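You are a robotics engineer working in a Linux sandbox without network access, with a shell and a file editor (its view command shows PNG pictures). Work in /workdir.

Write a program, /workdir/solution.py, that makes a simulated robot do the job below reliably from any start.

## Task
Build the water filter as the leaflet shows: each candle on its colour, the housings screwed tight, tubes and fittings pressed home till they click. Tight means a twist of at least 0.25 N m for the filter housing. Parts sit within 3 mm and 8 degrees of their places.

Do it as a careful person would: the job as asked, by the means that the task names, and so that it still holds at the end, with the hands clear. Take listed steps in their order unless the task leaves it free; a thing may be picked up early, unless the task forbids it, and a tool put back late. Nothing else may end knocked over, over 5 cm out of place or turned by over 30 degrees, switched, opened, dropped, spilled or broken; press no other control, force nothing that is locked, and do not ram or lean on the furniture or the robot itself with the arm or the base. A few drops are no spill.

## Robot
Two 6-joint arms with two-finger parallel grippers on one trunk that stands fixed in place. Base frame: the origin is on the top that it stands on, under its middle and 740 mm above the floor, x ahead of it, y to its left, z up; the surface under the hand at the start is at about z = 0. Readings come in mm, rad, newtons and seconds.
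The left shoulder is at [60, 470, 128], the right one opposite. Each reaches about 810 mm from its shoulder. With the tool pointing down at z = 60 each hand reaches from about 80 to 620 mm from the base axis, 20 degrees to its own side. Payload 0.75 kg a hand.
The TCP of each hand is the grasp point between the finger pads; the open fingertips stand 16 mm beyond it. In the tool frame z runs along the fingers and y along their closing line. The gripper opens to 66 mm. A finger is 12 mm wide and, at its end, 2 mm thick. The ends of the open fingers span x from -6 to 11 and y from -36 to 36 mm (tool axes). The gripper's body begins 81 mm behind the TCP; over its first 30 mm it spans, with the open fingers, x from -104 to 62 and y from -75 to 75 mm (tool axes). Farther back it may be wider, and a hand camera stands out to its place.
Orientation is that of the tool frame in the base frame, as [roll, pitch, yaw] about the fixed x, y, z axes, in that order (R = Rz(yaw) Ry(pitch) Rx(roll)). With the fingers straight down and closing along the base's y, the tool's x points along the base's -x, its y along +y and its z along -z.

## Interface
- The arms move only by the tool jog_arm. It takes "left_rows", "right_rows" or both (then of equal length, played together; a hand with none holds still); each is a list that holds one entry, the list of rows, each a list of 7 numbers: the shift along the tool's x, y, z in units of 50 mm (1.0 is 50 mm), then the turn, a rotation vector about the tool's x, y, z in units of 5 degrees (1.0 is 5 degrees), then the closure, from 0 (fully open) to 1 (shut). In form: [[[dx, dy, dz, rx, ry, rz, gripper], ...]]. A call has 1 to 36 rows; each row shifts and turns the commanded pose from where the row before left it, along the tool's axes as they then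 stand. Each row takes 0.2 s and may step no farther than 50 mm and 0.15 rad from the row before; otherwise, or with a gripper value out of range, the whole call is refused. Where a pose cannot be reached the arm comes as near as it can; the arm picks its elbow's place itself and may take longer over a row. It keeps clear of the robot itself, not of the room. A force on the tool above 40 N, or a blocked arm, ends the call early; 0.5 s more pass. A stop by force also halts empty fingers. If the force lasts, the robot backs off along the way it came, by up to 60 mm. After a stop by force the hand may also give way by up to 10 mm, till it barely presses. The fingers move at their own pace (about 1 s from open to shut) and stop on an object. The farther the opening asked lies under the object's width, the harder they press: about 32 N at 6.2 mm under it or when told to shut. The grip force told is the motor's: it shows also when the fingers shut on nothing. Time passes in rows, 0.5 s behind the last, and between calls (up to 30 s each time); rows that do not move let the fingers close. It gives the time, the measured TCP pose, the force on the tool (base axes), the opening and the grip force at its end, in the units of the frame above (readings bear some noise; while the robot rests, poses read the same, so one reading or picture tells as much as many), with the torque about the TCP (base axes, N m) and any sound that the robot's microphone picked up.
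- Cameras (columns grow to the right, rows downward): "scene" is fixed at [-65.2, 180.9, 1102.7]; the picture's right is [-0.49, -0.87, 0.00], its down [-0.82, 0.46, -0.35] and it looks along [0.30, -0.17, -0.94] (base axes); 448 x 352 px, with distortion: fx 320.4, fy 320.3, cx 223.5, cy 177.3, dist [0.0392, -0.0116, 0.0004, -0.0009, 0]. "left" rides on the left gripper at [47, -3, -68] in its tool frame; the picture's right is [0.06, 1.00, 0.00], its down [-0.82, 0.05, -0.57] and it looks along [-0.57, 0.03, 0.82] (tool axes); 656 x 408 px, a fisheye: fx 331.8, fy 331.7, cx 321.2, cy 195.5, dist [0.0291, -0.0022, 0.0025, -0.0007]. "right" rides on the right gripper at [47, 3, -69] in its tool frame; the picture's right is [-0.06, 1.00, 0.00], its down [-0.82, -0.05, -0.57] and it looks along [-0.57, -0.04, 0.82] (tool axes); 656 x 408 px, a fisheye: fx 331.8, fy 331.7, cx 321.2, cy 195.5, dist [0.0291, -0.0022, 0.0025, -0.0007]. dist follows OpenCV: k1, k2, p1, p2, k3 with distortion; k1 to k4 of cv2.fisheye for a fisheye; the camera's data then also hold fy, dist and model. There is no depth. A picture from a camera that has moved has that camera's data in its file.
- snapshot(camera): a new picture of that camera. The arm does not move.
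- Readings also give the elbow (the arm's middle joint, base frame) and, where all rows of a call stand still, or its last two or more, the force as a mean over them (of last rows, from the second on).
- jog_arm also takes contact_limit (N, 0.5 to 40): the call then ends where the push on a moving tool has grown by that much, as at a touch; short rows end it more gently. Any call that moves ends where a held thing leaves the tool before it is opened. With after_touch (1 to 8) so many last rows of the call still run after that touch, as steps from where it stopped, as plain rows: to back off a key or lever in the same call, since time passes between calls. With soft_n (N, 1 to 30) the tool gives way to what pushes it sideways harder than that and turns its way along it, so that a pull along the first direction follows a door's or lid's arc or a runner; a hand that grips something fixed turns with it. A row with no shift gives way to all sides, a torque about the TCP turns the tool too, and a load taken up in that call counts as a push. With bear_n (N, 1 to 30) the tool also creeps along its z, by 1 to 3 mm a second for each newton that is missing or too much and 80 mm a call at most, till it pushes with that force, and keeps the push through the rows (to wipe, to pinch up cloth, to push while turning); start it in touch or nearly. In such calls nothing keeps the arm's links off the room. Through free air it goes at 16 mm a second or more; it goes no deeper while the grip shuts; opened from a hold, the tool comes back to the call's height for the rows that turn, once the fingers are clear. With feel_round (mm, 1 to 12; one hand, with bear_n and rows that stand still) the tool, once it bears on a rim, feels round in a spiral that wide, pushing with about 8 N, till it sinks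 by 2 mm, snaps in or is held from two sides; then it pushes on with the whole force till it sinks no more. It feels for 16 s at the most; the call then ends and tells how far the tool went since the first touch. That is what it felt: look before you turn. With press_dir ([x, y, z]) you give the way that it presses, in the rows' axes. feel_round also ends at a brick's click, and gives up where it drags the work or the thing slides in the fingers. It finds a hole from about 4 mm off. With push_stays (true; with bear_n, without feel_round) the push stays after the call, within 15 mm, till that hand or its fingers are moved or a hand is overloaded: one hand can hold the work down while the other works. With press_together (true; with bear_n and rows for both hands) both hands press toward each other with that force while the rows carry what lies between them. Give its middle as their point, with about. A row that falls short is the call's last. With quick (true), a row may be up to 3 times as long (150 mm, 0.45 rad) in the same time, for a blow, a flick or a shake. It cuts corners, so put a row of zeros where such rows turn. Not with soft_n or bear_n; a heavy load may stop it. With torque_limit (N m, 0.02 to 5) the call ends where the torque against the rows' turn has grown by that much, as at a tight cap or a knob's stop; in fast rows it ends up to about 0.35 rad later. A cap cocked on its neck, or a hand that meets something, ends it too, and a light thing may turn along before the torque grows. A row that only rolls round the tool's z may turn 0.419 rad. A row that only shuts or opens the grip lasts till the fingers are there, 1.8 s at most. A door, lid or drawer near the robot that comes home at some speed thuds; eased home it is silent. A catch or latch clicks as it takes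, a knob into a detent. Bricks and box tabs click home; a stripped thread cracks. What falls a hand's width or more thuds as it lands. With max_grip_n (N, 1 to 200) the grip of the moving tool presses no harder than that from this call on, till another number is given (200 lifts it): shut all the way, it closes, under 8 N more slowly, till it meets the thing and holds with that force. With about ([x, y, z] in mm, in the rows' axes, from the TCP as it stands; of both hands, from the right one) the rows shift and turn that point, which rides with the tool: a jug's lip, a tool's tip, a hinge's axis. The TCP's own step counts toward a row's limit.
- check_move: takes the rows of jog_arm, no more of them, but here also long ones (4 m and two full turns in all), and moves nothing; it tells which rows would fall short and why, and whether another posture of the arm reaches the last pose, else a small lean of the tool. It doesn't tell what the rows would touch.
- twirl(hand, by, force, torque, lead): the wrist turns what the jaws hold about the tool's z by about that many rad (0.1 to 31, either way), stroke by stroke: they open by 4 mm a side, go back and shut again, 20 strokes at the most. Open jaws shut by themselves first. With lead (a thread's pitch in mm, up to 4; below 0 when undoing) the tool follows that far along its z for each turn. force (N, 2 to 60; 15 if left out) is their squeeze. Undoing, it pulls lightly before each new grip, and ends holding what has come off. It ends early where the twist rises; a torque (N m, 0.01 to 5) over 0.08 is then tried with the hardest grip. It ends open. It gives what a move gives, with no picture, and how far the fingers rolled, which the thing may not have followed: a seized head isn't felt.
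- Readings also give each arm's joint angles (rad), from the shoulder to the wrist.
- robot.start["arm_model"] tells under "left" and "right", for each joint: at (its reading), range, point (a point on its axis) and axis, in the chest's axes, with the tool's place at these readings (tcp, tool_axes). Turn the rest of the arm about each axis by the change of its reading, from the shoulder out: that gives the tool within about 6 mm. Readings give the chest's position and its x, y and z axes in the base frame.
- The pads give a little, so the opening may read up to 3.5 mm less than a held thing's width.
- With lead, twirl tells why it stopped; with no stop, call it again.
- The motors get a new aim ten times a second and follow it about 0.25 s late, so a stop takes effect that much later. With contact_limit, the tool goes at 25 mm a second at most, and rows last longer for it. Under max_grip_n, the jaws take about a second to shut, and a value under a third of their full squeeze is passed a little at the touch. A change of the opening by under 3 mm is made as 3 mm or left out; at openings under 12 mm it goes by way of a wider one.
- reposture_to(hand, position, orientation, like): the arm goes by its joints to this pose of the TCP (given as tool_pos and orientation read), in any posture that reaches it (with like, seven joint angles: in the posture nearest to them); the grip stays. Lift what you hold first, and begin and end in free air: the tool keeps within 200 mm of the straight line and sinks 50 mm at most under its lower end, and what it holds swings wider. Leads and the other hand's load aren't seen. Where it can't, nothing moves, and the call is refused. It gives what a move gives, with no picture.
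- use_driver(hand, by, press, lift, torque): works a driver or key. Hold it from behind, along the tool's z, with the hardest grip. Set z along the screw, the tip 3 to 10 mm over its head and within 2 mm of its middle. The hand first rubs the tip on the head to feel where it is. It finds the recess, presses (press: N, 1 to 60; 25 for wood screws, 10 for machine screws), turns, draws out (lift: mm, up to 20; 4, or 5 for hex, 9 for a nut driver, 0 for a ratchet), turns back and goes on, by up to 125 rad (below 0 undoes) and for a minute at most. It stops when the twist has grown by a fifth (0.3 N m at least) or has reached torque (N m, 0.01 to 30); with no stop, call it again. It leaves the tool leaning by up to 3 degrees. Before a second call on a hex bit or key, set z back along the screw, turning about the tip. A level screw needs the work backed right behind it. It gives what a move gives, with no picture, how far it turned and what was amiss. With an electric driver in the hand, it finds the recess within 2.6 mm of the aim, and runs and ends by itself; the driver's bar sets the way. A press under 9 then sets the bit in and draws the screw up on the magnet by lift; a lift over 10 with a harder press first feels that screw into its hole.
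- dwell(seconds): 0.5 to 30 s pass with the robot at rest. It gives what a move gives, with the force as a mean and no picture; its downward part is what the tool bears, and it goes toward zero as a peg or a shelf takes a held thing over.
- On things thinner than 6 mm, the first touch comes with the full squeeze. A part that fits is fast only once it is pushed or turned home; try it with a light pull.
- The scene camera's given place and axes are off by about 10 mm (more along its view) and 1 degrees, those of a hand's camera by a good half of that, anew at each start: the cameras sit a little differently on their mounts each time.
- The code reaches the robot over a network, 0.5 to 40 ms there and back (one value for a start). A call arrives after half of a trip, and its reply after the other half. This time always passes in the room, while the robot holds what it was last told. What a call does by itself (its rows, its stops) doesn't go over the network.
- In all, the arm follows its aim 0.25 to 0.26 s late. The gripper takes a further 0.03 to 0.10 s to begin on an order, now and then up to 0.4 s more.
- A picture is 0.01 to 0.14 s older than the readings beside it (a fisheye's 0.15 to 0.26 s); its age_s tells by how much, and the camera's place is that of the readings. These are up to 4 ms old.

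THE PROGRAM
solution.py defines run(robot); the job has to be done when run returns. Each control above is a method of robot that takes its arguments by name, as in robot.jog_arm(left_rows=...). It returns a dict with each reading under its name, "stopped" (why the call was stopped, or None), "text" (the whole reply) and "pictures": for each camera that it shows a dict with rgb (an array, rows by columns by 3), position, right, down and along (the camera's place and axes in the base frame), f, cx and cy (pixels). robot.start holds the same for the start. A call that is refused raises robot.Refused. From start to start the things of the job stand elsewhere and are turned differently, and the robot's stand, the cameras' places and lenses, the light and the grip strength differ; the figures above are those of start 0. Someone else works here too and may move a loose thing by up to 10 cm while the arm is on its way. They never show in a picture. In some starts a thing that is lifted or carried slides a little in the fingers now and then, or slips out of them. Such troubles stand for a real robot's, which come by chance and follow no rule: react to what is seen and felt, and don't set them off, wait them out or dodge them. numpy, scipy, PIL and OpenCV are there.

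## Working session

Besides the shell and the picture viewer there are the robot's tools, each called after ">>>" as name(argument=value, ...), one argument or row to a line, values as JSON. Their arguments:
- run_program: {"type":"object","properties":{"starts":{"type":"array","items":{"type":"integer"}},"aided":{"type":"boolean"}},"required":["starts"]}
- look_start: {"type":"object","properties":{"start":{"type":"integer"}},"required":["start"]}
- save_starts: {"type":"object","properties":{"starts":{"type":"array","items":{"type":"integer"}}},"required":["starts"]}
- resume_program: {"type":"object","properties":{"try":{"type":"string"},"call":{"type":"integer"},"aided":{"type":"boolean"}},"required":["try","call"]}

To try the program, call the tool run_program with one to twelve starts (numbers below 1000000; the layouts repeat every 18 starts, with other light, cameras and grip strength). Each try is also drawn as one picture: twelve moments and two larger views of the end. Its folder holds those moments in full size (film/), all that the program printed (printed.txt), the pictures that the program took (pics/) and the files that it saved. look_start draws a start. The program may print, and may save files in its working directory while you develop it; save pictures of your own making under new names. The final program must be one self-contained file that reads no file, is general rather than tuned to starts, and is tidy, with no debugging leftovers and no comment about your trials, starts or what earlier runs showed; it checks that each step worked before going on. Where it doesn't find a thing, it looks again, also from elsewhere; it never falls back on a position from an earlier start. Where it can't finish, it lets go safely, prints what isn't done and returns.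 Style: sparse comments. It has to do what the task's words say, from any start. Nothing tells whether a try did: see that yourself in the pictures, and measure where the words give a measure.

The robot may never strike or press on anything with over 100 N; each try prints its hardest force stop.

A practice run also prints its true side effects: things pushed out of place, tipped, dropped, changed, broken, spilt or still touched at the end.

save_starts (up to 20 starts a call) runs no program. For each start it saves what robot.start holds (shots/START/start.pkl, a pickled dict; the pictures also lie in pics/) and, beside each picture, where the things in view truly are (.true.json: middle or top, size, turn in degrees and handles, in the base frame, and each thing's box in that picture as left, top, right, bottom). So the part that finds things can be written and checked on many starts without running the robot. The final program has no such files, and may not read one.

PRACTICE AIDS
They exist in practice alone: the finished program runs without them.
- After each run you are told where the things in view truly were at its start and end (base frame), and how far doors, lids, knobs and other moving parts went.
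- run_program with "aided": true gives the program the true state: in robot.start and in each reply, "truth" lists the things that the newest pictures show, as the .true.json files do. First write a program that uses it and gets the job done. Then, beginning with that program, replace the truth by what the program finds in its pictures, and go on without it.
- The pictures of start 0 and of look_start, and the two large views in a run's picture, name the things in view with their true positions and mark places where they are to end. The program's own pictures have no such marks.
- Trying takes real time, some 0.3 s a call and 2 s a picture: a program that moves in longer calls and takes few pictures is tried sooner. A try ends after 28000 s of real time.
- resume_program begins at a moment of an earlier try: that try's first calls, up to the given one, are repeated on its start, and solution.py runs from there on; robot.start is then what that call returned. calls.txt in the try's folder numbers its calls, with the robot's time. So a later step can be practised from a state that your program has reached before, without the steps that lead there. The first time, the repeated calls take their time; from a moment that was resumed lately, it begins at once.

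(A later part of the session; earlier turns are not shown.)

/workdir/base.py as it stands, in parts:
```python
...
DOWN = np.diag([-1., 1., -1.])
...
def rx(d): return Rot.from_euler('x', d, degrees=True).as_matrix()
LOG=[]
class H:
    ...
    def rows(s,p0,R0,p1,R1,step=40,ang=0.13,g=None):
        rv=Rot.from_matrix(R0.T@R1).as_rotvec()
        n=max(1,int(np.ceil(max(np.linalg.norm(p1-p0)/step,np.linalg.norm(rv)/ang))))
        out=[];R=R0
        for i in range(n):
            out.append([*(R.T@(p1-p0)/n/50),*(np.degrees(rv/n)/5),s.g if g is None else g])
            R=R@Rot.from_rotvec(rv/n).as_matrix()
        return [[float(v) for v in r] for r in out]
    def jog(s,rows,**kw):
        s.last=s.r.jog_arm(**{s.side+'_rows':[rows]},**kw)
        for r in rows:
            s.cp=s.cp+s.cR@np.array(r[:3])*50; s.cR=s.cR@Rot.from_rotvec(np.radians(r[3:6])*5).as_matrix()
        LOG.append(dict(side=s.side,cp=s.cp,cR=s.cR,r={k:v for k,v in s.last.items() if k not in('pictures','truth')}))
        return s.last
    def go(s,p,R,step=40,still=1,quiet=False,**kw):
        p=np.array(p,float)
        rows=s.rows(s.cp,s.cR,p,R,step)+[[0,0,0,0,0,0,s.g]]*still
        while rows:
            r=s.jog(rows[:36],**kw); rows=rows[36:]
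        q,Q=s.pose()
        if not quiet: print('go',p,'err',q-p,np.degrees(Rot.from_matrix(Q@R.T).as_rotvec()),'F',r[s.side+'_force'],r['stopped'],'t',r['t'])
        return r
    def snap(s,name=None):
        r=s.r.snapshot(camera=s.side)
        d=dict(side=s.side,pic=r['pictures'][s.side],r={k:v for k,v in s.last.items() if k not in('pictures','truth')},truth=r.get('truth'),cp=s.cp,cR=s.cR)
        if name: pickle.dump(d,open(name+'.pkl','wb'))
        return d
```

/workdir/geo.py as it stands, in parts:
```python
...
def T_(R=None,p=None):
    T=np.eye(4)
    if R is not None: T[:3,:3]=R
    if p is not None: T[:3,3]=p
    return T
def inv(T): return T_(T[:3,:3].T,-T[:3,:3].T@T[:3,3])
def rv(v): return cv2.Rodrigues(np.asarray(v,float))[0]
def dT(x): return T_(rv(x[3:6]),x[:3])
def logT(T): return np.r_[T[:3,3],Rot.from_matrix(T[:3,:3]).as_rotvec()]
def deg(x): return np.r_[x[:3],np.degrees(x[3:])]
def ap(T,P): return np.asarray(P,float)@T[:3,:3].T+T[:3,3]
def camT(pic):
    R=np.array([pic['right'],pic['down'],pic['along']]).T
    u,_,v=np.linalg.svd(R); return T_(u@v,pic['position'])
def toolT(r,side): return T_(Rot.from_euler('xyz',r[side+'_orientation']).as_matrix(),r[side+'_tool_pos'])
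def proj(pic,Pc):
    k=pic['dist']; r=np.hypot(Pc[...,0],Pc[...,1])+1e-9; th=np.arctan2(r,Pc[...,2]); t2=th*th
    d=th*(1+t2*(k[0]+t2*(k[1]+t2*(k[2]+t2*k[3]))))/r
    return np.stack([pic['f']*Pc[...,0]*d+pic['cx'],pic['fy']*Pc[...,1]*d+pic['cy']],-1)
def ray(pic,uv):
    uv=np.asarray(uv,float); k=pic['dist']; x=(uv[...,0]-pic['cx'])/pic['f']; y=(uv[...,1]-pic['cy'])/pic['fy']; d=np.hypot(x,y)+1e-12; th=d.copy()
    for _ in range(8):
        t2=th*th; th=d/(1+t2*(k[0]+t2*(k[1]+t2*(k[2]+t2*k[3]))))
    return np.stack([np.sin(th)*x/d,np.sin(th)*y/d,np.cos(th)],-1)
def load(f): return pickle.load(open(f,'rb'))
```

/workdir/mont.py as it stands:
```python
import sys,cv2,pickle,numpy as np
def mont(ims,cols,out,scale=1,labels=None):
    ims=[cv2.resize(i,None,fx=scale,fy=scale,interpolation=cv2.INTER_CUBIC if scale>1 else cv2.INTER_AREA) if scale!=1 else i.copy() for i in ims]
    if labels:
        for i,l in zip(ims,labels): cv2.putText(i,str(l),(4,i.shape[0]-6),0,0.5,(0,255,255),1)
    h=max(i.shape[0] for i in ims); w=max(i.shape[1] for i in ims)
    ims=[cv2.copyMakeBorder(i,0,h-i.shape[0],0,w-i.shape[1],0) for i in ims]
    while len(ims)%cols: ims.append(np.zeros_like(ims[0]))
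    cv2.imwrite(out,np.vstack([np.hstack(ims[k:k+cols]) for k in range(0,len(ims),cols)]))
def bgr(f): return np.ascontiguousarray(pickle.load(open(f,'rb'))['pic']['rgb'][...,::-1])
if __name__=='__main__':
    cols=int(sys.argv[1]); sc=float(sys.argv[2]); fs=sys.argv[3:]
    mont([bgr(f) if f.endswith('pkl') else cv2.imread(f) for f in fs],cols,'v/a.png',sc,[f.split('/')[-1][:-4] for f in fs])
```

```bash
cd /workdir; cat > vis.py <<'EOF'
from geo import *
def ramp(x,a,b): return np.clip((x-a)/(b-a),0,1)
class View:
    def __init__(s,pic):
        s.pic=pic; rgb=pic['rgb'].astype(np.float32)
        sm=cv2.GaussianBlur(rgb,(0,0),1.5); m=sm.min(2)
        s.white=np.median(sm[m>=np.percentile(m,96)],0)
        s.img=cv2.GaussianBlur(rgb/s.white,(0,0),0.7)
    def sample(s,uv):
        sh=uv.shape[:-1]; m=uv.reshape(sh[0],-1,2).astype(np.float32)
        return cv2.remap(s.img,m,None,cv2.INTER_CUBIC,borderMode=cv2.BORDER_REPLICATE).reshape(*sh,3)
def hsv(c):
    h=cv2.cvtColor(np.maximum(c,1e-3).astype(np.float32).reshape(-1,1,3),cv2.COLOR_RGB2HSV).reshape(c.shape)
    return h[...,0],h[...,1],h[...,2]
def tint(c,name):
    h,s,v=hsv(c)
    def hue(mid,half): return ramp(np.abs((h-mid+180)%360-180),half+8,half)
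    if name=='blue': return hue(218,18)*ramp(s,.25,.5)*ramp(v,.15,.25)
    if name=='green': return hue(135,25)*ramp(s,.2,.4)*ramp(v,.1,.18)
    if name=='cream': return hue(42,10)*ramp(s,.08,.17)*ramp(s,.48,.38)*ramp(v,.45,.6)
    if name=='orange': return hue(20,6)*ramp(s,.55,.7)*ramp(v,.5,.7)
    if name=='black': return ramp(v,.42,.3)*ramp(s,.4,.25)
    if name=='white': return ramp(v,.45,.65)*ramp(s,.2,.1)
    if name=='grey': return ramp(v,.3,.42)*ramp(s,.25,.14)
    if name=='wood': return hue(27,8)*ramp(s,.25,.4)*ramp(v,.12,.2)
    if name=='any': return np.ones_like(v)
def circle(c,r,n,sign=1):
    a=np.arange(n)*2*np.pi/n; o=np.c_[np.cos(a),np.sin(a),0*a]
    return np.asarray(c,float)+r*o,np.c_[-o[:,1],o[:,0],0*a],sign*o
def line(a,b,out,n):
    a=np.array(a,float); b=np.array(b,float); t=(b-a)/np.linalg.norm(b-a)
    return a+np.linspace(0,1,n)[:,None]*(b-a),np.tile(t,(n,1)),np.tile(np.array(out,float),(n,1))
def find(view,T,curve,inner,outer,reach,gap=2.0):
    P,t,o=curve; pic=view.pic
    Pc=ap(T,P); uv=proj(pic,Pc); tu=proj(pic,ap(T,P+.3*t))-uv; ou=proj(pic,ap(T,P+.3*o))-uv
    tu/=np.linalg.norm(tu,axis=1,keepdims=True)+1e-9; n=np.c_[-tu[:,1],tu[:,0]]; n*=np.sign((n*ou).sum(1))[:,None]
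    g=int(round(gap*2)); k=int(reach*2)+g+1; ss=np.arange(-k,k+1)*.5
    pts=uv[:,None]+ss[None,:,None]*n[:,None]
    c=(view.sample(pts)+view.sample(pts+tu[:,None])+view.sample(pts-tu[:,None]))/3
    d=np.linalg.norm(c[:,2:]-c[:,:-2],axis=2)[:,g-1:-(g-1)]
    a=tint(c,inner); gate=a[:,:-2*g]*(1-a[:,2*g:])*tint(c,outer)[:,2*g:]
    sm=ss[g:-g]; peak=(d[:,1:-1]>=d[:,2:])&(d[:,1:-1]>d[:,:-2])
    sc=peak*gate[:,1:-1]*np.sqrt(d[:,1:-1])*(1-.4*(sm[1:-1]/reach)**2)
    j=sc.argmax(1)+1; i=np.arange(len(j))
    l,m,r=d[i,j-1],d[i,j],d[i,j+1]; off=sm[j]+.25*(l-r)/np.minimum(l-2*m+r,-1e-6)
    q=uv+off[:,None]*n; H,W=view.img.shape[:2]
    ok=(sc[i,j-1]>0)&(gate[i,j]>.3)&(m>.03)&(Pc[:,2]>20)&(q[:,0]>3)&(q[:,0]<W-4)&(q[:,1]>3)&(q[:,1]<H-4)
    return ok,q,n
def draw(view,items,scale=2):
    im=cv2.resize(np.ascontiguousarray(view.pic['rgb'][...,::-1]),None,fx=scale,fy=scale,interpolation=cv2.INTER_CUBIC)
    for uv,col in items:
        for p in (np.asarray(uv).reshape(-1,2)+.5)*scale-.5:
            if 0<=p[0]<im.shape[1]-1 and 0<=p[1]<im.shape[0]-1: im[int(p[1]):int(p[1])+2,int(p[0]):int(p[0])+2]=col
    return im
EOF
cat > t3.py <<'EOF'
from vis import *
from mont import mont
from scipy.sparse import lil_matrix
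G=dict(zd=41,rd=20.,xn=-67.5,zc=46.,ro=8.,ri=5.2,y1=70.,y2=20.,yg=120.,rg=7.5,ye=148.,ze=46.,re=7.5,zt=27.,x0=-90.,x1=40.,yl=170.,zg=46.,rk=20.,rc=20.)
def model(G):
    M=[(circle([0,90,G['zd']],G['rc'],48),'cream','grey'),(circle([0,0,G['zd']],G['rk'],48),'black','grey'),(circle([0,-90,G['zd']],G['rd'],48),'green','grey')]
    for y in (G['y1'],G['y2'],-G['y2'],-G['y1']):
        M.append((circle([G['xn'],y,G['zc']],G['ro'],24),'blue','grey'))
    M.append((circle([G['xn'],G['yg'],G['zg']],G['rg'],24),'black','grey'))
    M.append((circle([0,G['ye'],G['ze']],G['re'],24),'orange','grey'))
    z=G['zt']; a,b,y=G['x0'],G['x1'],G['yl']
    M+= [(line([a,-y+6,z],[a,y-6,z],[-1,0,0],60),'white','wood'),(line([b,-y+6,z],[b,y-6,z],[1,0,0],60),'white','wood'),(line([a+6,y,z],[b-6,y,z],[0,1,0],24),'white','wood'),(line([a+6,-y,z],[b-6,-y,z],[0,-1,0],24),'white','wood')]
    return M
def visible(T,curve,kind):
    P,t,o=curve; c=inv(T)[:3,3]; v=c-P
    if kind=='wood': return (v*o).sum(1)<0
    if len(P)==24: return (v*o).sum(1)<0.1*np.linalg.norm(v,axis=1)
    return np.ones(len(P),bool)
def meas(view,T,M,reach):
    out=[]
    for cu,a,b in M:
        ok,q,n=find(view,T,cu,a,b,reach); ok&=visible(T,cu,b)
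        out.append((ok,q,n))
    return out
def res(view,T,M,ms):
    P=np.concatenate([cu[0][m[0]] for (cu,_,_),m in zip(M,ms)]); q=np.concatenate([m[1][m[0]] for m in ms]); n=np.concatenate([m[2][m[0]] for m in ms])
    return ((proj(view.pic,ap(T,P))-q)*n).sum(1)
def fit(view,T,M,reaches=(20,12,6,3,2)):
    for reach in reaches:
        ms=meas(view,T,M,reach)
        s=least_squares(lambda x:np.r_[res(view,dT(x)@T,M,ms),x/[10,10,10,.1,.1,.1]],np.zeros(6),loss='cauchy',f_scale=max(.3,reach/4),x_scale=[1,1,1,.005,.005,.005])
        T=dT(s.x)@T
    r=res(view,T,M,ms); return T,ms,r
def head_guess(view):
    W=camT(view.pic); pts={}
    for name in('green','cream'):
        m=(tint(view.img,name)>.5).astype(np.uint8); n,l,st,ce=cv2.connectedComponentsWithStats(m)
        best=None
        for i in range(1,n):
            if st[i,4]<150: continue
            d=W[:3,:3]@ray(view.pic,ce[i]); p=W[:3,3]+d*(41-W[2,3])/d[2]
            if best is None or p[0]<best[0]: best=p
        pts[name]=best
    u=pts['cream']-pts['green']; c=(pts['cream']+pts['green'])/2
    return T_(rv([0,0,np.arctan2(u[1],u[0])-np.pi/2]),c*[1,1,0])
if __name__=='__main__':
    allv=[]; ims=[]
    for s in (0,12,16):
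        D=[load(f'runs/004_start{s}/v{k:02d}.pkl') for k in range(34)]
        Hd=head_guess(View(D[12]['pic'])); 
        T,_,_=fit(View(D[12]['pic']),inv(camT(D[12]['pic']))@Hd,model(G)); Hd=camT(D[12]['pic'])@T; print(deg(logT(Hd)))
        for k,d in enumerate(D):
            if k in(17,18,19,23,24,32,33): continue
            v=View(d['pic']); best=None
            for e in [(0,0),(1,0),(-1,0),(0,1),(0,-1),(2,0),(-2,0),(1,1),(-1,-1),(1,-1),(-1,1),(0,2),(0,-2)]:
                T,ms,r=fit(v,dT([0,0,0,.04*e[0],.04*e[1],0])@inv(camT(d['pic']))@Hd,model(G)); n=(abs(r)<1).sum()
                if best is None or n>best[0]: best=(n,T,ms,r)
                if n>150 and n>.8*len(r): break
            n,T,ms,r=best
            print(f'{k}:{n}/{len(r)}',end=' ')
            if n>90: allv.append([s,k,v,T])
        print()
    pickle.dump([(s,k,T) for s,k,v,T in allv],open('poses.pkl','wb'))
EOF
time python3 t3.py
```

```text
[ 308.01 -170.8    -2.19   -0.16    2.51   -0.11]
0:291/299 1:193/231 2:183/190 3:221/244 4:157/196 5:127/137 6:142/177 7:223/242 8:258/300 9:194/222 10:220/266 11:281/319 12:202/227 13:150/185 14:274/298 15:137/163 16:141/160 20:86/86 21:170/179 22:173/174 25:165/195 26:123/142 27:182/202 28:160/190 29:172/174 30:319/347 31:272/285 
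[ 309.71 -179.52    2.39   -1.22    2.15    2.82]
0:304/316 1:183/218 2:215/240 3:215/251 4:146/192 5:145/152 6:136/173 7:156/185 8:205/265 9:166/207 10:227/273 11:291/333 12:217/252 13:150/187 14:261/283 15:153/175 16:165/183 20:76/76 21:177/184 22:224/234 25:250/279 26:153/171 27:167/220 28:168/200 29:173/180 30:326/347 31:272/278 
[ 317.37 -161.95    1.14    0.37    1.24    3.24]
0:280/294 1:200/217 2:178/201 3:225/242 4:143/185 5:106/141 6:149/187 7:231/241 8:261/325 9:206/244 10:251/280 11:277/331 12:233/289 13:160/206 14:227/243 15:147/174 16:135/151 20:111/116 21:178/188 22:181/185 25:172/207 26:139/162 27:166/223 28:133/173 29:201/210 30:326/353 31:274/284 
real	0m37.517s
user	0m36.820s
sys	0m0.467s
```

```bash
cd /workdir; cat > t4.py <<'EOF'
from t3 import *
PS=load('poses.pkl'); V=[View(load(f'runs/004_start{s}/v{k:02d}.pkl')['pic']) for s,k,T in PS]; Ts=[T for s,k,T in PS]
keys=[k for k in G if k!='zd']; G=dict(G)
for it,reach in enumerate((4,3,2,2)):
    M=model(G); MS=[meas(v,T,M,reach) for v,T in zip(V,Ts)]
    for _ in range(3):
        nk=len(keys); A=np.zeros((nk+6*len(V),)*2); b=np.zeros(len(A)); M=model(G); Ms=[model({**G,k:G[k]+.01}) for k in keys]; R=[]
        for i,(v,T,ms) in enumerate(zip(V,Ts,MS)):
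            r=res(v,T,M,ms); R.append(r); J=np.array([(res(v,T,m,ms)-r)/.01 for m in Ms]+[(res(v,dT(e*1e-4)@T,M,ms)-r)/1e-4 for e in np.eye(6)]).T
            w=1/(1+(r/(reach/6))**2); ix=np.r_[:nk,nk+6*i:nk+6*i+6]; A[np.ix_(ix,ix)]+=J.T@(J*w[:,None]); b[ix]-=J.T@(w*r)
        x=np.linalg.solve(A+1e-6*np.eye(len(A)),b)
        for k,e in zip(keys,x): G[k]+=e
        Ts=[dT(e)@T for e,T in zip(x[nk:].reshape(-1,6),Ts)]
    R=np.concatenate(R); print(len(R),np.median(abs(R)),{k:round(float(v),2) for k,v in G.items()})
pickle.dump([(s,k,T) for (s,k,_),T in zip(PS,Ts)],open('poses2.pkl','wb')); pickle.dump(G,open('G.pkl','wb'))
ims=[]
for i in (4,5,8,23):
    ims.append(draw(V[i],[(proj(V[i].pic,ap(Ts[i],np.concatenate([m[0][0] for m in M]))),(0,0,255)),(np.concatenate([m[1][m[0]] for m in MS[i]]),(0,255,0))],1.5))
mont(ims,2,'v/a.png')
EOF
time python3 t4.py
```

```text
17941 0.12227135095328762 {'zd': 41.0, 'rd': 19.87, 'xn': -66.89, 'zc': 44.68, 'ro': 7.9, 'ri': 5.2, 'y1': 69.96, 'y2': 20.0, 'yg': 119.93, 'rg': 7.85, 'ye': 147.85, 'ze': 44.94, 're': 7.79, 'zt': 25.22, 'x0': -89.87, 'x1': 39.31, 'yl': 169.63, 'zg': 44.9, 'rk': 19.83, 'rc': 20.04}
18123 0.11396261235557988 {'zd': 41.0, 'rd': 19.88, 'xn': -66.89, 'zc': 44.72, 'ro': 7.9, 'ri': 5.2, 'y1': 69.96, 'y2': 20.0, 'yg': 119.94, 'rg': 7.87, 'ye': 147.86, 'ze': 44.87, 're': 7.84, 'zt': 25.17, 'x0': -89.93, 'x1': 39.33, 'yl': 169.65, 'zg': 44.88, 'rk': 19.84, 'rc': 20.05}
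18068 0.11138665080641959 {'zd': 41.0, 'rd': 19.87, 'xn': -66.89, 'zc': 44.74, 'ro': 7.9, 'ri': 5.2, 'y1': 69.96, 'y2': 20.0, 'yg': 119.94, 'rg': 7.86, 'ye': 147.88, 'ze': 44.87, 're': 7.84, 'zt': 25.17, 'x0': -89.92, 'x1': 39.32, 'yl': 169.64, 'zg': 44.88, 'rk': 19.84, 'rc': 20.04}
18073 0.11103869469658319 {'zd': 41.0, 'rd': 19.87, 'xn': -66.89, 'zc': 44.75, 'ro': 7.89, 'ri': 5.2, 'y1': 69.96, 'y2': 20.0, 'yg': 119.94, 'rg': 7.86, 'ye': 147.88, 'ze': 44.88, 're': 7.84, 'zt': 25.17, 'x0': -89.92, 'x1': 39.33, 'yl': 169.64, 'zg': 44.88, 'rk': 19.84, 'rc': 20.04}
real	0m7.235s
user	0m6.886s
sys	0m0.405s
```

View /workdir/v/a.png

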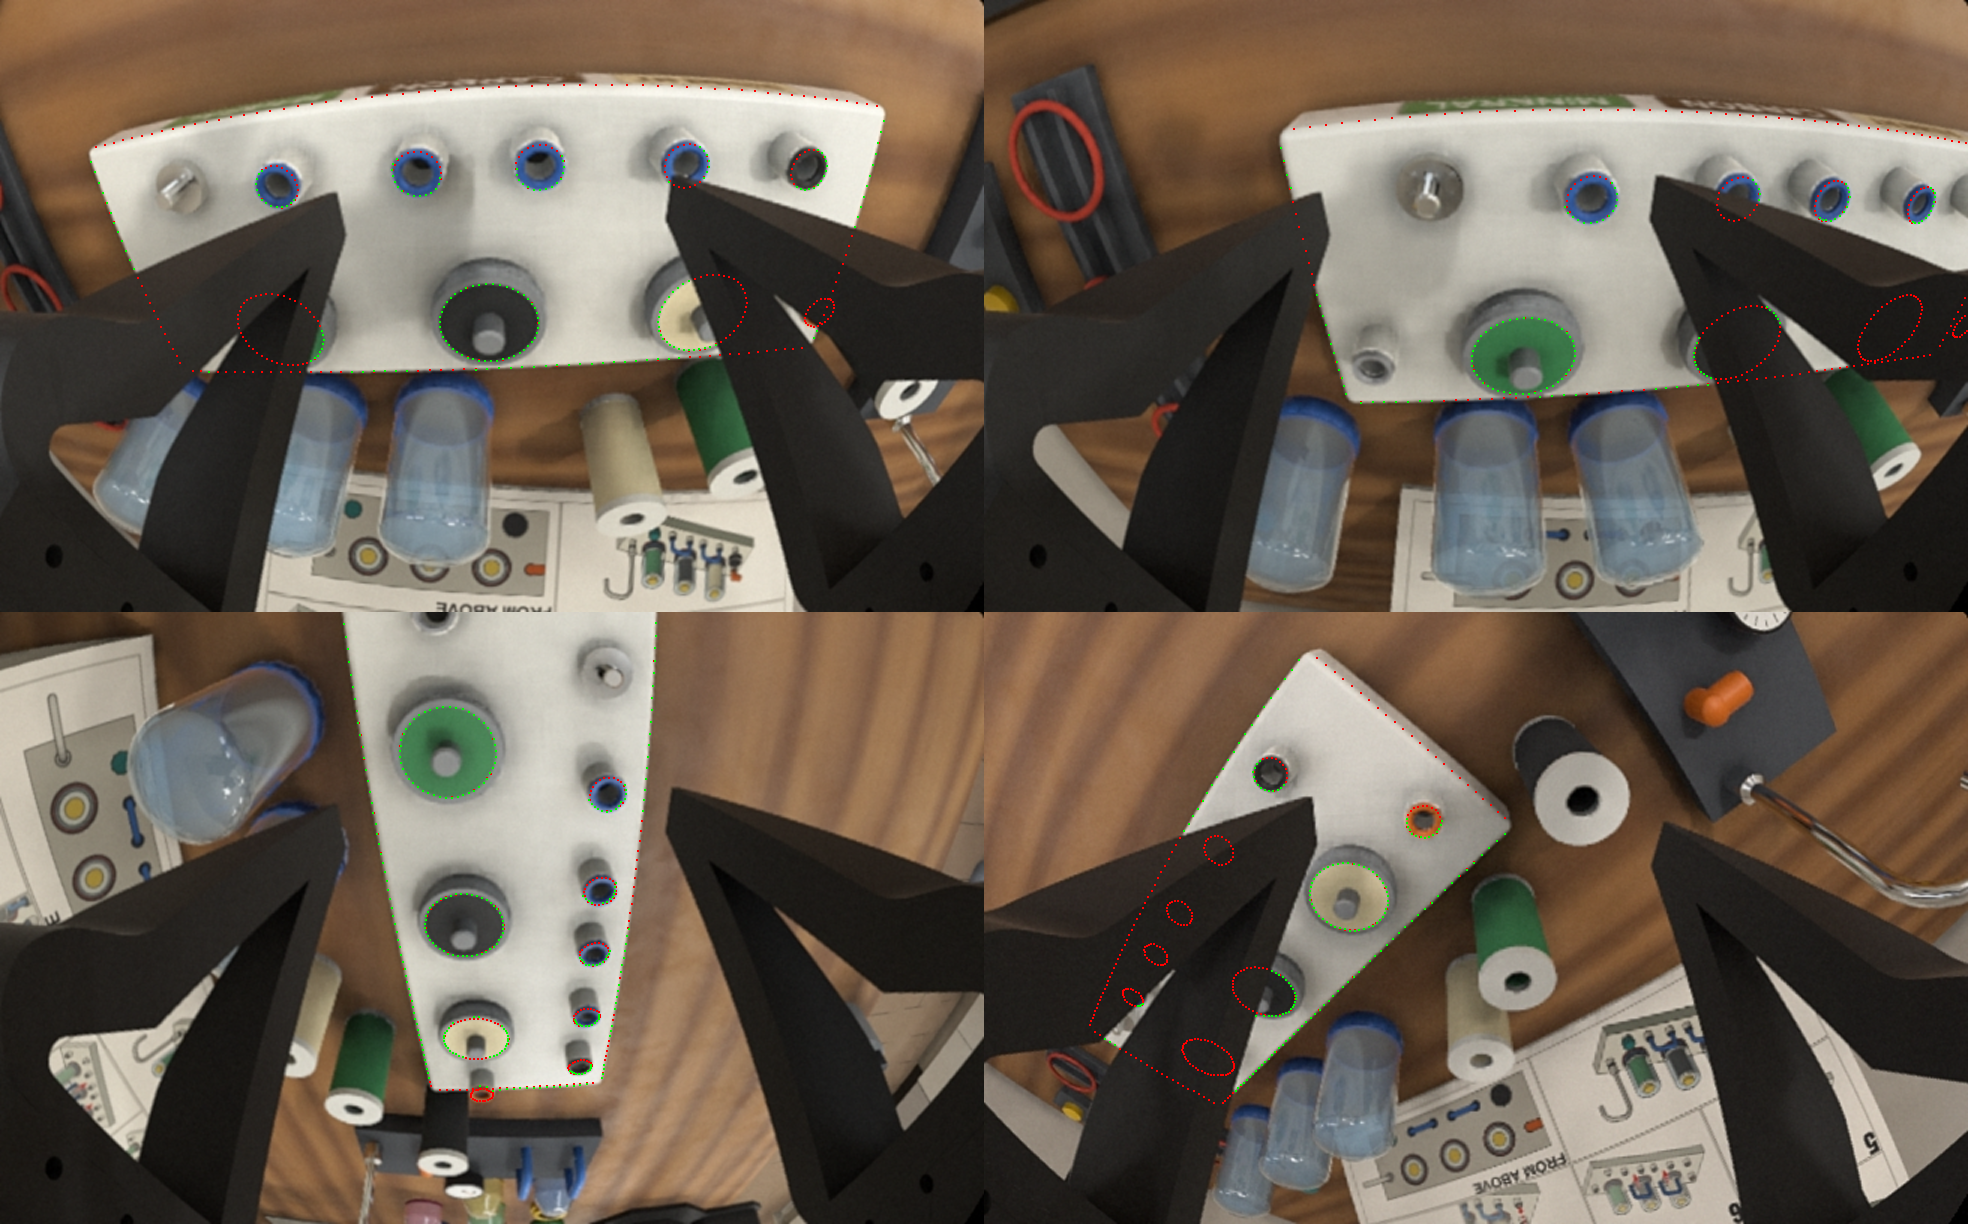

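```bash
cd /workdir
cat > t5.py <<'EOF'
from geo import *
PS=load('poses2.pkl'); J=[0,1,3,4,5,6]
def chain(m,q):
    T=T_(p=[0,0,128]); A=[];P=[]
    for j,qq in zip(J,q):
        a=np.array(m['axis'][j]); a/=np.linalg.norm(a); p=np.array(m['point'][j])
        A.append(T[:3,:3]@a); P.append(ap(T,p))
        R=rv(a*(qq-m['at'][j])); T=T@T_(R,p-R@p)
    R=np.array(m['tool_axes']).T; u,_,v=np.linalg.svd(R)
    return T@T_(u@v,m['tcp']),np.array(A),np.array(P)
def grav(m,q):
    T,A,P=chain(m,q); ms=[(1,(P[1]+P[2])/2,.8),(2,(P[2]+P[3])/2,.5),(3,(P[3]+P[4])/2,.35),(4,(P[4]+P[5])/2,.15),(5,ap(T,[0,0,-90]),.7)]
    return np.array([sum(A[j]@np.cross(c-P[j],[0,0,-9.8*w])/1000 for k,c,w in ms if k>=j) for j in range(6)])
if __name__=='__main__':
  for s in (0,12,16):
    st=load(f'runs/004_start{s}/start.pkl'); side='right'; m=st['arm_model'][side]
    D=[(k,load(f'runs/004_start{s}/v{k:02d}.pkl'),T) for ss,k,T in PS if ss==s and k<22]
    Q=[np.array(d['r'][side+'_joint angles'])[J] for k,d,T in D]; TG=[grav(m,q) for q in Q]
    X=inv(toolT(D[0][1]['r'],side))@camT(D[0][1]['pic']); H0=camT(D[0][1]['pic'])@D[0][2]
    for mode in range(4):
        def f(x):
            H=T_(rv([0,0,x[2]]),[x[0]+H0[0,3],x[1]+H0[1,3],x[3]]); out=[]
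            for (k,d,T),q,tg in zip(D,Q,TG):
                dq=x[10:16]*(mode>0)+(mode>1)*x[16:22]*tg+(mode>2)*x[22:28]*np.tanh(tg/.1)
                C=chain(m,q+dq)[0]@inv(chain(m,q)[0])@camT(d['pic'])@dT(x[4:10])
                e=logT(inv(C)@H@inv(T)); out.append(deg(e)*[1,1,1,3,3,3])
            return np.r_[np.ravel(out),x[4:7]/10,x[7:10]/.03,x[10:]/.1]
        r=least_squares(f,np.zeros(28)); e=r.fun[:6*len(D)].reshape(-1,6)/[1,1,1,3,3,3]
        print(s,mode,'rms',e.std(0),'z',r.x[3].round(1),'mount',deg(r.x[4:10]),'off',np.degrees(r.x[10:16]),'cmp',np.degrees(r.x[16:22]) if mode>1 else '','bl',np.degrees(r.x[22:]) if mode>2 else '')
    if s==0: print(np.c_[[k for k,_,_ in D],e,TG])
EOF
python3 t5.py
```

```text
0 0 rms [0.45 0.54 0.42 0.38 0.21 0.15] z 2.9 mount [-6.24  4.58 -1.76 -0.34  2.05 -2.14] off [0. 0. 0. 0. 0. 0.] cmp  bl 
0 1 rms [0.42 0.5  0.26 0.12 0.15 0.07] z 2.0 mount [-4.16  4.16 -1.47 -0.29  0.1  -0.2 ] off [-0.    0.05  0.02  0.33 -0.6  -2.87] cmp  bl 
0 2 rms [0.38 0.46 0.28 0.12 0.14 0.08] z 1.0 mount [-4.18  3.92 -1.12 -0.31  0.1  -0.2 ] off [-0.    0.35 -0.41  0.34 -0.68 -2.92] cmp [-0.   -0.03  0.1  -0.08  0.22 -0.  ] bl 
0 3 rms [0.37 0.46 0.28 0.12 0.14 0.08] z 0.9 mount [-4.19  3.94 -1.13 -0.31  0.1  -0.2 ] off [ 0.    0.18 -0.2   0.34 -0.7  -2.94] cmp [-0.   -0.03  0.1   0.05  1.63 -0.  ] bl [ 0.    0.18 -0.2  -0.03 -0.34 -0.01]
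[[ 0.    0.4   0.64 -0.1   0.03 -0.19  0.02  0.    4.47  3.83  0.   -0.01  0.  ]
 [ 1.   -0.21  0.34 -0.31 -0.   -0.01  0.03  0.    4.04  3.81  0.   -0.01  0.  ]
 [ 2.    0.41 -0.3  -0.14 -0.07 -0.17  0.01  0.    2.13  3.83  0.   -0.   -0.  ]
 [ 3.   -0.25  0.2  -0.15 -0.01  0.06  0.09  0.    6.36  3.83  0.   -0.01  0.  ]
 [ 4.    0.23 -0.37  0.14 -0.08  0.06 -0.03  0.    4.99  3.61  0.01 -0.01  0.  ]
 [ 5.    0.11 -0.26  0.1  -0.01 -0.03 -0.11  0.    3.2   3.5   0.   -0.01  0.  ]
 [ 6.   -0.2  -0.36 -0.26 -0.04  0.13 -0.    0.    6.72  3.66  0.01 -0.01 -0.  ]
 [ 7.    0.55 -0.41  0.09 -0.15 -0.23  0.06  0.    3.74  3.75  0.   -0.    0.  ]
 [ 8.   -0.61 -0.47 -0.13 -0.03  0.23  0.1   0.    3.97  3.75  0.   -0.    0.  ]
 [ 9.   -0.65 -0.13  0.07 -0.05  0.2   0.08  0.    5.88  3.79  0.01 -0.01  0.  ]
 [10.   -0.77 -0.3   0.07  0.03  0.12  0.04  0.    6.54  3.81  0.01 -0.01 -0.  ]
 [11.    0.07  0.8   0.11  0.2  -0.12 -0.12  0.    7.08  3.83  0.01 -0.01 -0.  ]
 [12.    0.16 -0.41 -0.18 -0.06 -0.06 -0.06  0.    5.09  3.79  0.   -0.01  0.  ]
 [13.    0.06  0.73 -0.11 -0.01  0.1   0.14  0.    4.28  3.66  0.26  0.02 -0.  ]
 [14.    0.32 -0.14  0.5  -0.04 -0.14 -0.14  0.    5.65  3.6  -0.21 -0.19  0.  ]
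 [15.   -0.1  -0.54 -0.41 -0.02  0.23 -0.05  0.    5.21  3.95 -0.18  0.25  0.  ]
 [16.    0.31  0.25 -0.12 -0.09 -0.08 -0.02  0.    4.63  3.48  0.15 -0.24 -0.  ]
 [21.    0.12  0.77  0.81  0.41 -0.09 -0.02  0.    7.3   3.84  0.   -0.01  0.  ]]
12 0 rms [0.52 0.84 1.01 0.82 0.45 0.37] z 2.4 mount [ 6.18 -2.44 -1.1   0.17  0.63  0.65] off [0. 0. 0. 0. 0. 0.] cmp  bl 
12 1 rms [0.44 0.64 0.41 0.09 0.16 0.11] z 0.7 mount [ 5.94 -3.01 -0.25  0.02 -0.09 -0.25] off [-0.   -0.18  0.39  1.01 -1.31  0.02] cmp  bl 
12 2 rms [0.35 0.63 0.38 0.1  0.15 0.11] z -0.9 mount [ 5.93 -3.49  0.47 -0.01 -0.08 -0.25] off [ 0.    0.26 -0.05  1.03 -1.4  -0.04] cmp [ 0.   -0.05  0.09  0.32  0.21 -0.  ] bl 
12 3 rms [0.34 0.63 0.38 0.1  0.15 0.1 ] z -1.0 mount [ 5.91 -3.47  0.45 -0.02 -0.08 -0.24] off [-0.    0.14 -0.    1.03 -1.45 -0.06] cmp [ 0.   -0.05  0.09  0.78  2.58 -0.  ] bl [ 0.    0.14 -0.   -0.1  -0.57 -0.  ]
16 0 rms [0.39 0.63 0.56 0.16 0.15 0.09] z 2.8 mount [-0.67  2.57  1.24  0.1   0.38 -1.12] off [0. 0. 0. 0. 0. 0.] cmp  bl 
16 1 rms [0.36 0.47 0.41 0.13 0.16 0.09] z 2.8 mount [ 0.08  2.71  0.92  0.16 -0.32 -0.3 ] off [-0.   -0.37  0.52  0.01 -0.3  -1.05] cmp  bl 
16 2 rms [0.33 0.47 0.38 0.14 0.15 0.09] z 2.0 mount [ 0.09  2.56  1.13  0.14 -0.32 -0.3 ] off [ 0.   -0.09  0.18  0.02 -0.37 -1.08] cmp [ 0.   -0.03  0.08 -0.01 -0.01  0.01] bl 
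16 3 rms [0.31 0.47 0.38 0.14 0.15 0.09] z 1.9 mount [ 0.08  2.58  1.11  0.14 -0.31 -0.3 ] off [ 0.   -0.04  0.11  0.02 -0.41 -1.09] cmp [-0.   -0.03  0.07  0.49  2.11  0.01] bl [-0.   -0.04  0.11 -0.11 -0.51  0.07]
```

```bash
cd /workdir; cat > t6.py <<'EOF'
from t5 import *
def jac(m,q):
    T,A,P=chain(m,q); return T,np.c_[np.cross(A,T[:3,3]-P),A].T
def ik(m,T,q):
    q=q.copy()
    for _ in range(20):
        C,Jc=jac(m,q); e=np.r_[T[:3,3]-C[:3,3],Rot.from_matrix(T[:3,:3]@C[:3,:3].T).as_rotvec()]; q+=np.linalg.solve(Jc,e)
    return q
if __name__=='__main__':
  for s in (0,12,16):
    st=load(f'runs/004_start{s}/start.pkl'); L=load(f'runs/004_start{s}/log.pkl')
    for side in('right','left'):
        m=st['arm_model'][side]; qp=np.array(m['at'])[J]; rows=[]
        for e in L:
            if e['side']!=side: continue
            r=e['r']; q=np.array(r[side+'_joint angles'])[J]; qc=ik(m,T_(e['cR'],e['cp']),q); T,Jc=jac(m,q)
            tau=Jc[:3].T@np.array(r[side+'_force'])/1000+Jc[3:].T@np.array(r[side+'_torque'])
            rows.append(np.r_[(q-qc)*1000,np.sign(qc-qp),tau,grav(m,q)]); qp=q
        R=np.array(rows)
        if s==0 and side=='right': print(np.c_[R[:,:6].round(),R[:,6:12],R[:,12:18]][:14])
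        for j in range(6):
            A=np.c_[np.ones(len(R)),R[:,12+j],R[:,18+j]*(j in(1,2))]; x=np.linalg.lstsq(A,R[:,j],rcond=None)[0]
            B=np.c_[np.ones(len(R)),R[:,6+j],R[:,18+j]*(j in(1,2))]; y=np.linalg.lstsq(B,R[:,j],rcond=None)[0]
            if s<16: print(s,side,j,'by torque',x,(A@x-R[:,j]).std().round(2),'by dir',y,(B@y-R[:,j]).std().round(2))
EOF
python3 t6.py
```

```text
[[ -1.     1.     6.    -4.     5.    -2.     1.     1.    -1.     1.    -1.     1.    -0.43   0.5    2.73  -0.27   1.59  -0.13]
 [  2.    17.    -8.    -6.     6.     2.     1.    -1.     1.     1.    -1.     1.    -0.22  -0.21  -2.49  -0.16  -1.38  -0.12]
 [ 21.    14.    -9.    -6.    -2.    22.    -1.    -1.     1.     1.     1.    -1.     0.18  -0.29  -2.3    0.21  -1.26   0.08]
 [ -3.     5.     6.    -6.     3.    -6.     1.     1.    -1.     1.     1.     1.    -0.27   0.7    2.92  -0.03   1.78  -0.06]
 [  1.    20.   -10.    -8.     7.     5.    -1.    -1.     1.     1.    -1.    -1.     0.24   0.24  -2.53   0.27  -1.72   0.14]
 [  4.    12.   -12.    -6.     8.     6.    -1.    -1.     1.     1.    -1.    -1.     0.07  -0.25  -2.44   0.14  -1.31   0.12]
 [ -3.     5.     8.    -8.     2.    -4.     1.     1.    -1.     1.     1.     1.    -0.55   0.76   3.15  -0.21   1.84  -0.05]
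 [  7.     6.     0.    -5.    -2.     8.    -1.    -1.     1.     1.     1.    -1.     0.33   0.1   -2.34   0.25  -1.7    0.12]
 [  7.    -8.    12.    -4.     1.    11.    -1.     1.    -1.     1.     1.    -1.     0.33   0.66   2.73   0.4    1.37   0.13]
 [ -3.    -7.    12.    -9.     4.    -2.     1.     1.    -1.     1.     1.     1.    -0.07   0.57   2.73  -0.04   1.56  -0.13]
 [ -4.     1.     5.    -8.     7.     1.     1.     1.    -1.     1.     1.     1.    -0.04   0.68   3.18  -0.05   1.97  -0.11]
 [  6.    -2.    11.    -7.     0.    -8.    -1.     1.    -1.     1.     1.     1.     0.44   0.77   3.35   0.13   2.28  -0.11]
 [  6.    15.   -12.    -6.     6.    12.    -1.    -1.     1.     1.    -1.    -1.    -0.03  -0.09  -3.02  -0.06  -1.98   0.06]
 [ -3.    10.    -6.    -8.     8.    -4.     1.    -1.     1.    -1.    -1.     1.     0.44  -0.01  -2.43  -0.3   -1.44  -0.08]]
0 right 0 by torque [2.9  6.24 0.  ] 5.88 by dir [ 3.16 -4.31  0.  ] 4.51
0 right 1 by torque [ 1.43 -6.84  0.69] 9.14 by dir [-7.49 -9.19  2.36] 5.37
0 right 2 by torque [-27.39   3.26   7.16] 3.17 by dir [-70.62  -7.81  18.85] 4.13
0 right 3 by torque [-4.52  6.14  0.  ] 4.83 by dir [-3.09 -2.89  0.  ] 4.31
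0 right 4 by torque [ 4.33 -0.39  0.  ] 3.32 by dir [ 4.71 -2.09  0.  ] 2.7
0 right 5 by torque [ 4.44 47.44  0.  ] 5.54 by dir [ 4.21 -5.65  0.  ] 4.89
0 left 0 by torque [3.46 6.78 0.  ] 5.14 by dir [ 4.3  -3.65  0.  ] 4.1
0 left 1 by torque [ 9.25 -2.77  0.61] 12.51 by dir [  1.59 -11.76   1.74] 5.89
0 left 2 by torque [-97.13   3.29  25.67] 9.76 by dir [-83.2   -8.88  22.53] 11.05
0 left 3 by torque [-16.56  -8.82   0.  ] 5.43 by dir [-16.37  -0.06   0.  ] 5.58
0 left 4 by torque [ 1.91 -1.15  0.  ] 6.44 by dir [-0.01 -3.02  0.  ] 6.45
0 left 5 by torque [ 3.97 50.97  0.  ] 3.7 by dir [ 3.21 -4.62  0.  ] 3.21
12 right 0 by torque [ 3.33 12.12  0.  ] 6.62 by dir [ 3.9  -4.05  0.  ] 6.2
12 right 1 by torque [ -8.04 -11.92   2.47] 8.47 by dir [-9.74 -8.7   2.37] 5.92
12 right 2 by torque [0.27 4.09 1.54] 5.24 by dir [-69.45  -8.93  20.56] 6.79
12 right 3 by torque [-9.37  1.02  0.  ] 4.07 by dir [-7.91 -1.96  0.  ] 3.86
12 right 4 by torque [ 1.22 -2.04  0.  ] 4.82 by dir [ 1.28 -2.87  0.  ] 4.85
12 right 5 by torque [ 6.87 52.22  0.  ] 6.97 by dir [ 6.6  -5.93  0.  ] 6.35
12 left 0 by torque [ 1.99 -2.66  0.  ] 4.73 by dir [ 2.91 -4.09  0.  ] 2.65
12 left 1 by torque [ 0.8  -0.11  2.3 ] 12.99 by dir [ -7.17 -11.41   3.58] 6.7
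12 left 2 by torque [ 82.3    0.1  -22.91] 11.77 by dir [ 83.13   0.56 -23.14] 11.76
12 left 3 by torque [-11.54   7.14   0.  ] 5.39 by dir [-10.44  -3.15   0.  ] 4.67
12 left 4 by torque [8.02 1.72 0.  ] 8.7 by dir [9.59 2.89 0.  ] 9.15
12 left 5 by torque [ 2.81 63.39  0.  ] 3.18 by dir [ 2.07 -5.6   0.  ] 1.96
```

```bash
cd /workdir
cat > exp.py <<'EOF'
def run(robot):
    pickle.dump(robot.start,open('start.pkl','wb'))
    h=H(robot,'right'); l=H(robot,'left')
    l.go([300,430,260],DOWN,quiet=True)
    for a,p in((h,[225,-170,110]),):
        a.go([p[0],p[1],250],DOWN,quiet=True)
        a.go(p,DOWN,quiet=True)
        for g in (0,.25,.5,.75,.9,1,0):
            a.g=g; a.jog([[0,0,0,0,0,0,g]]*3); a.snap(f'f{int(g*100):03d}')
    p=np.array([250,-170,110.])
    h.go(p+[0,0,30],DOWN,quiet=True); h.go(p,DOWN,quiet=True)
    LOG.clear()
    for ax in (2,0,1):
        for sg in (-1,1,-1):
            for i in range(10):
                p[ax]+=1.5*sg; h.go(p,DOWN,still=0,quiet=True)
    pickle.dump(LOG,open('log.pkl','wb')); LOG.clear()
    for k in range(8):
        h.go(p+[0,0,15],DOWN,still=0,quiet=True); h.go(p,DOWN,step=5,still=0,quiet=True)
        h.go(p-[0,0,5],DOWN,step=2.5,still=0,quiet=True)
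        if k>2: p+=[1,1,0]
    pickle.dump(LOG,open('log2.pkl','wb')); LOG.clear()
    robot.dwell(seconds=1)
    for k in range(4):
        r=robot.dwell(seconds=2); LOG.append(r)
    pickle.dump(LOG,open('log3.pkl','wb')); LOG.clear()
    h.go([280,-400,270],DOWN,quiet=True)
    l.go([230,0,220],DOWN,quiet=True); l.go([225,-50,120],rx(-10)@DOWN,quiet=True)
    for g in (0,.25,.5,.75,.9,1,0):
        l.g=g; l.jog([[0,0,0,0,0,0,g]]*3); l.snap(f'g{int(g*100):03d}')
EOF
cat base.py exp.py > solution.py
```

```text
(no output)
```

>>> run_program(
  starts=[0],
)

```text
start 0: the program ran to its end; ended at 134 s after 155 calls; force stops 0; side effects: none; picture: runs/005_start0/film.png
truly, at the start (base frame, mm): sealing ring middle [234.0, -460.0, 18.0], turned -86.0 degrees; sediment candle middle [420.0, -96.0, 38.0], turned -89.0 degrees; candle bung middle [254.0, -550.0, 14.0], turned -95.0 degrees; sealing ring middle [322.0, -454.0, 18.0], turned -86.0 degrees; carbon candle middle [335.0, 37.0, 38.0], turned -95.0 degrees; candle bung middle [312.0, -555.0, 14.0], turned -95.0 degrees; sealing ring middle [409.0, -448.0, 18.0], turned -86.0 degrees; mineral candle middle [388.0, -42.0, 38.0], turned -81.0 degrees; candle bung middle [370.0, -560.0, 14.0], turned -95.0 degrees; filter housing middle [407.0, -197.0, 50.0], turned -83.0 degrees; filter housing middle [408.0, -273.0, 50.0], turned -85.0 degrees; filter housing middle [414.0, -374.0, 50.0], turned -91.0 degrees; link tube middle [216.0, 143.0, 32.0], turned -93.0 degrees; link tube middle [266.0, 140.0, 32.0], turned -93.0 degrees; inlet elbow middle [358.0, 118.0, 25.0], turned -93.0 degrees; pressure gauge middle [324.0, 162.0, 26.0], turned -93.0 degrees
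truly, at the end (base frame, mm): sealing ring middle [234.0, -460.0, 18.0], turned -86.0 degrees; sediment candle middle [420.0, -96.0, 38.0], turned -89.0 degrees; candle bung middle [254.0, -550.0, 14.0], turned -95.0 degrees; sealing ring middle [322.0, -454.0, 18.0], turned -86.0 degrees; carbon candle middle [335.0, 37.0, 38.0], turned -95.0 degrees; candle bung middle [312.0, -555.0, 14.0], turned -95.0 degrees; sealing ring middle [409.0, -448.0, 18.0], turned -86.0 degrees; mineral candle middle [388.0, -42.0, 38.0], turned -81.0 degrees; candle bung middle [370.0, -560.0, 14.0], turned -95.0 degrees; filter housing middle [407.0, -197.0, 50.0], turned -83.0 degrees; filter housing middle [408.0, -273.0, 50.0], turned -85.0 degrees; filter housing middle [414.0, -374.0, 50.0], turned -91.0 degrees; link tube middle [216.0, 143.0, 32.0], turned -93.0 degrees; link tube middle [266.0, 140.0, 32.0], turned -93.0 degrees; inlet elbow middle [358.0, 118.0, 25.0], turned -93.0 degrees; pressure gauge middle [324.0, 162.0, 26.0], turned -93.0 degrees
```

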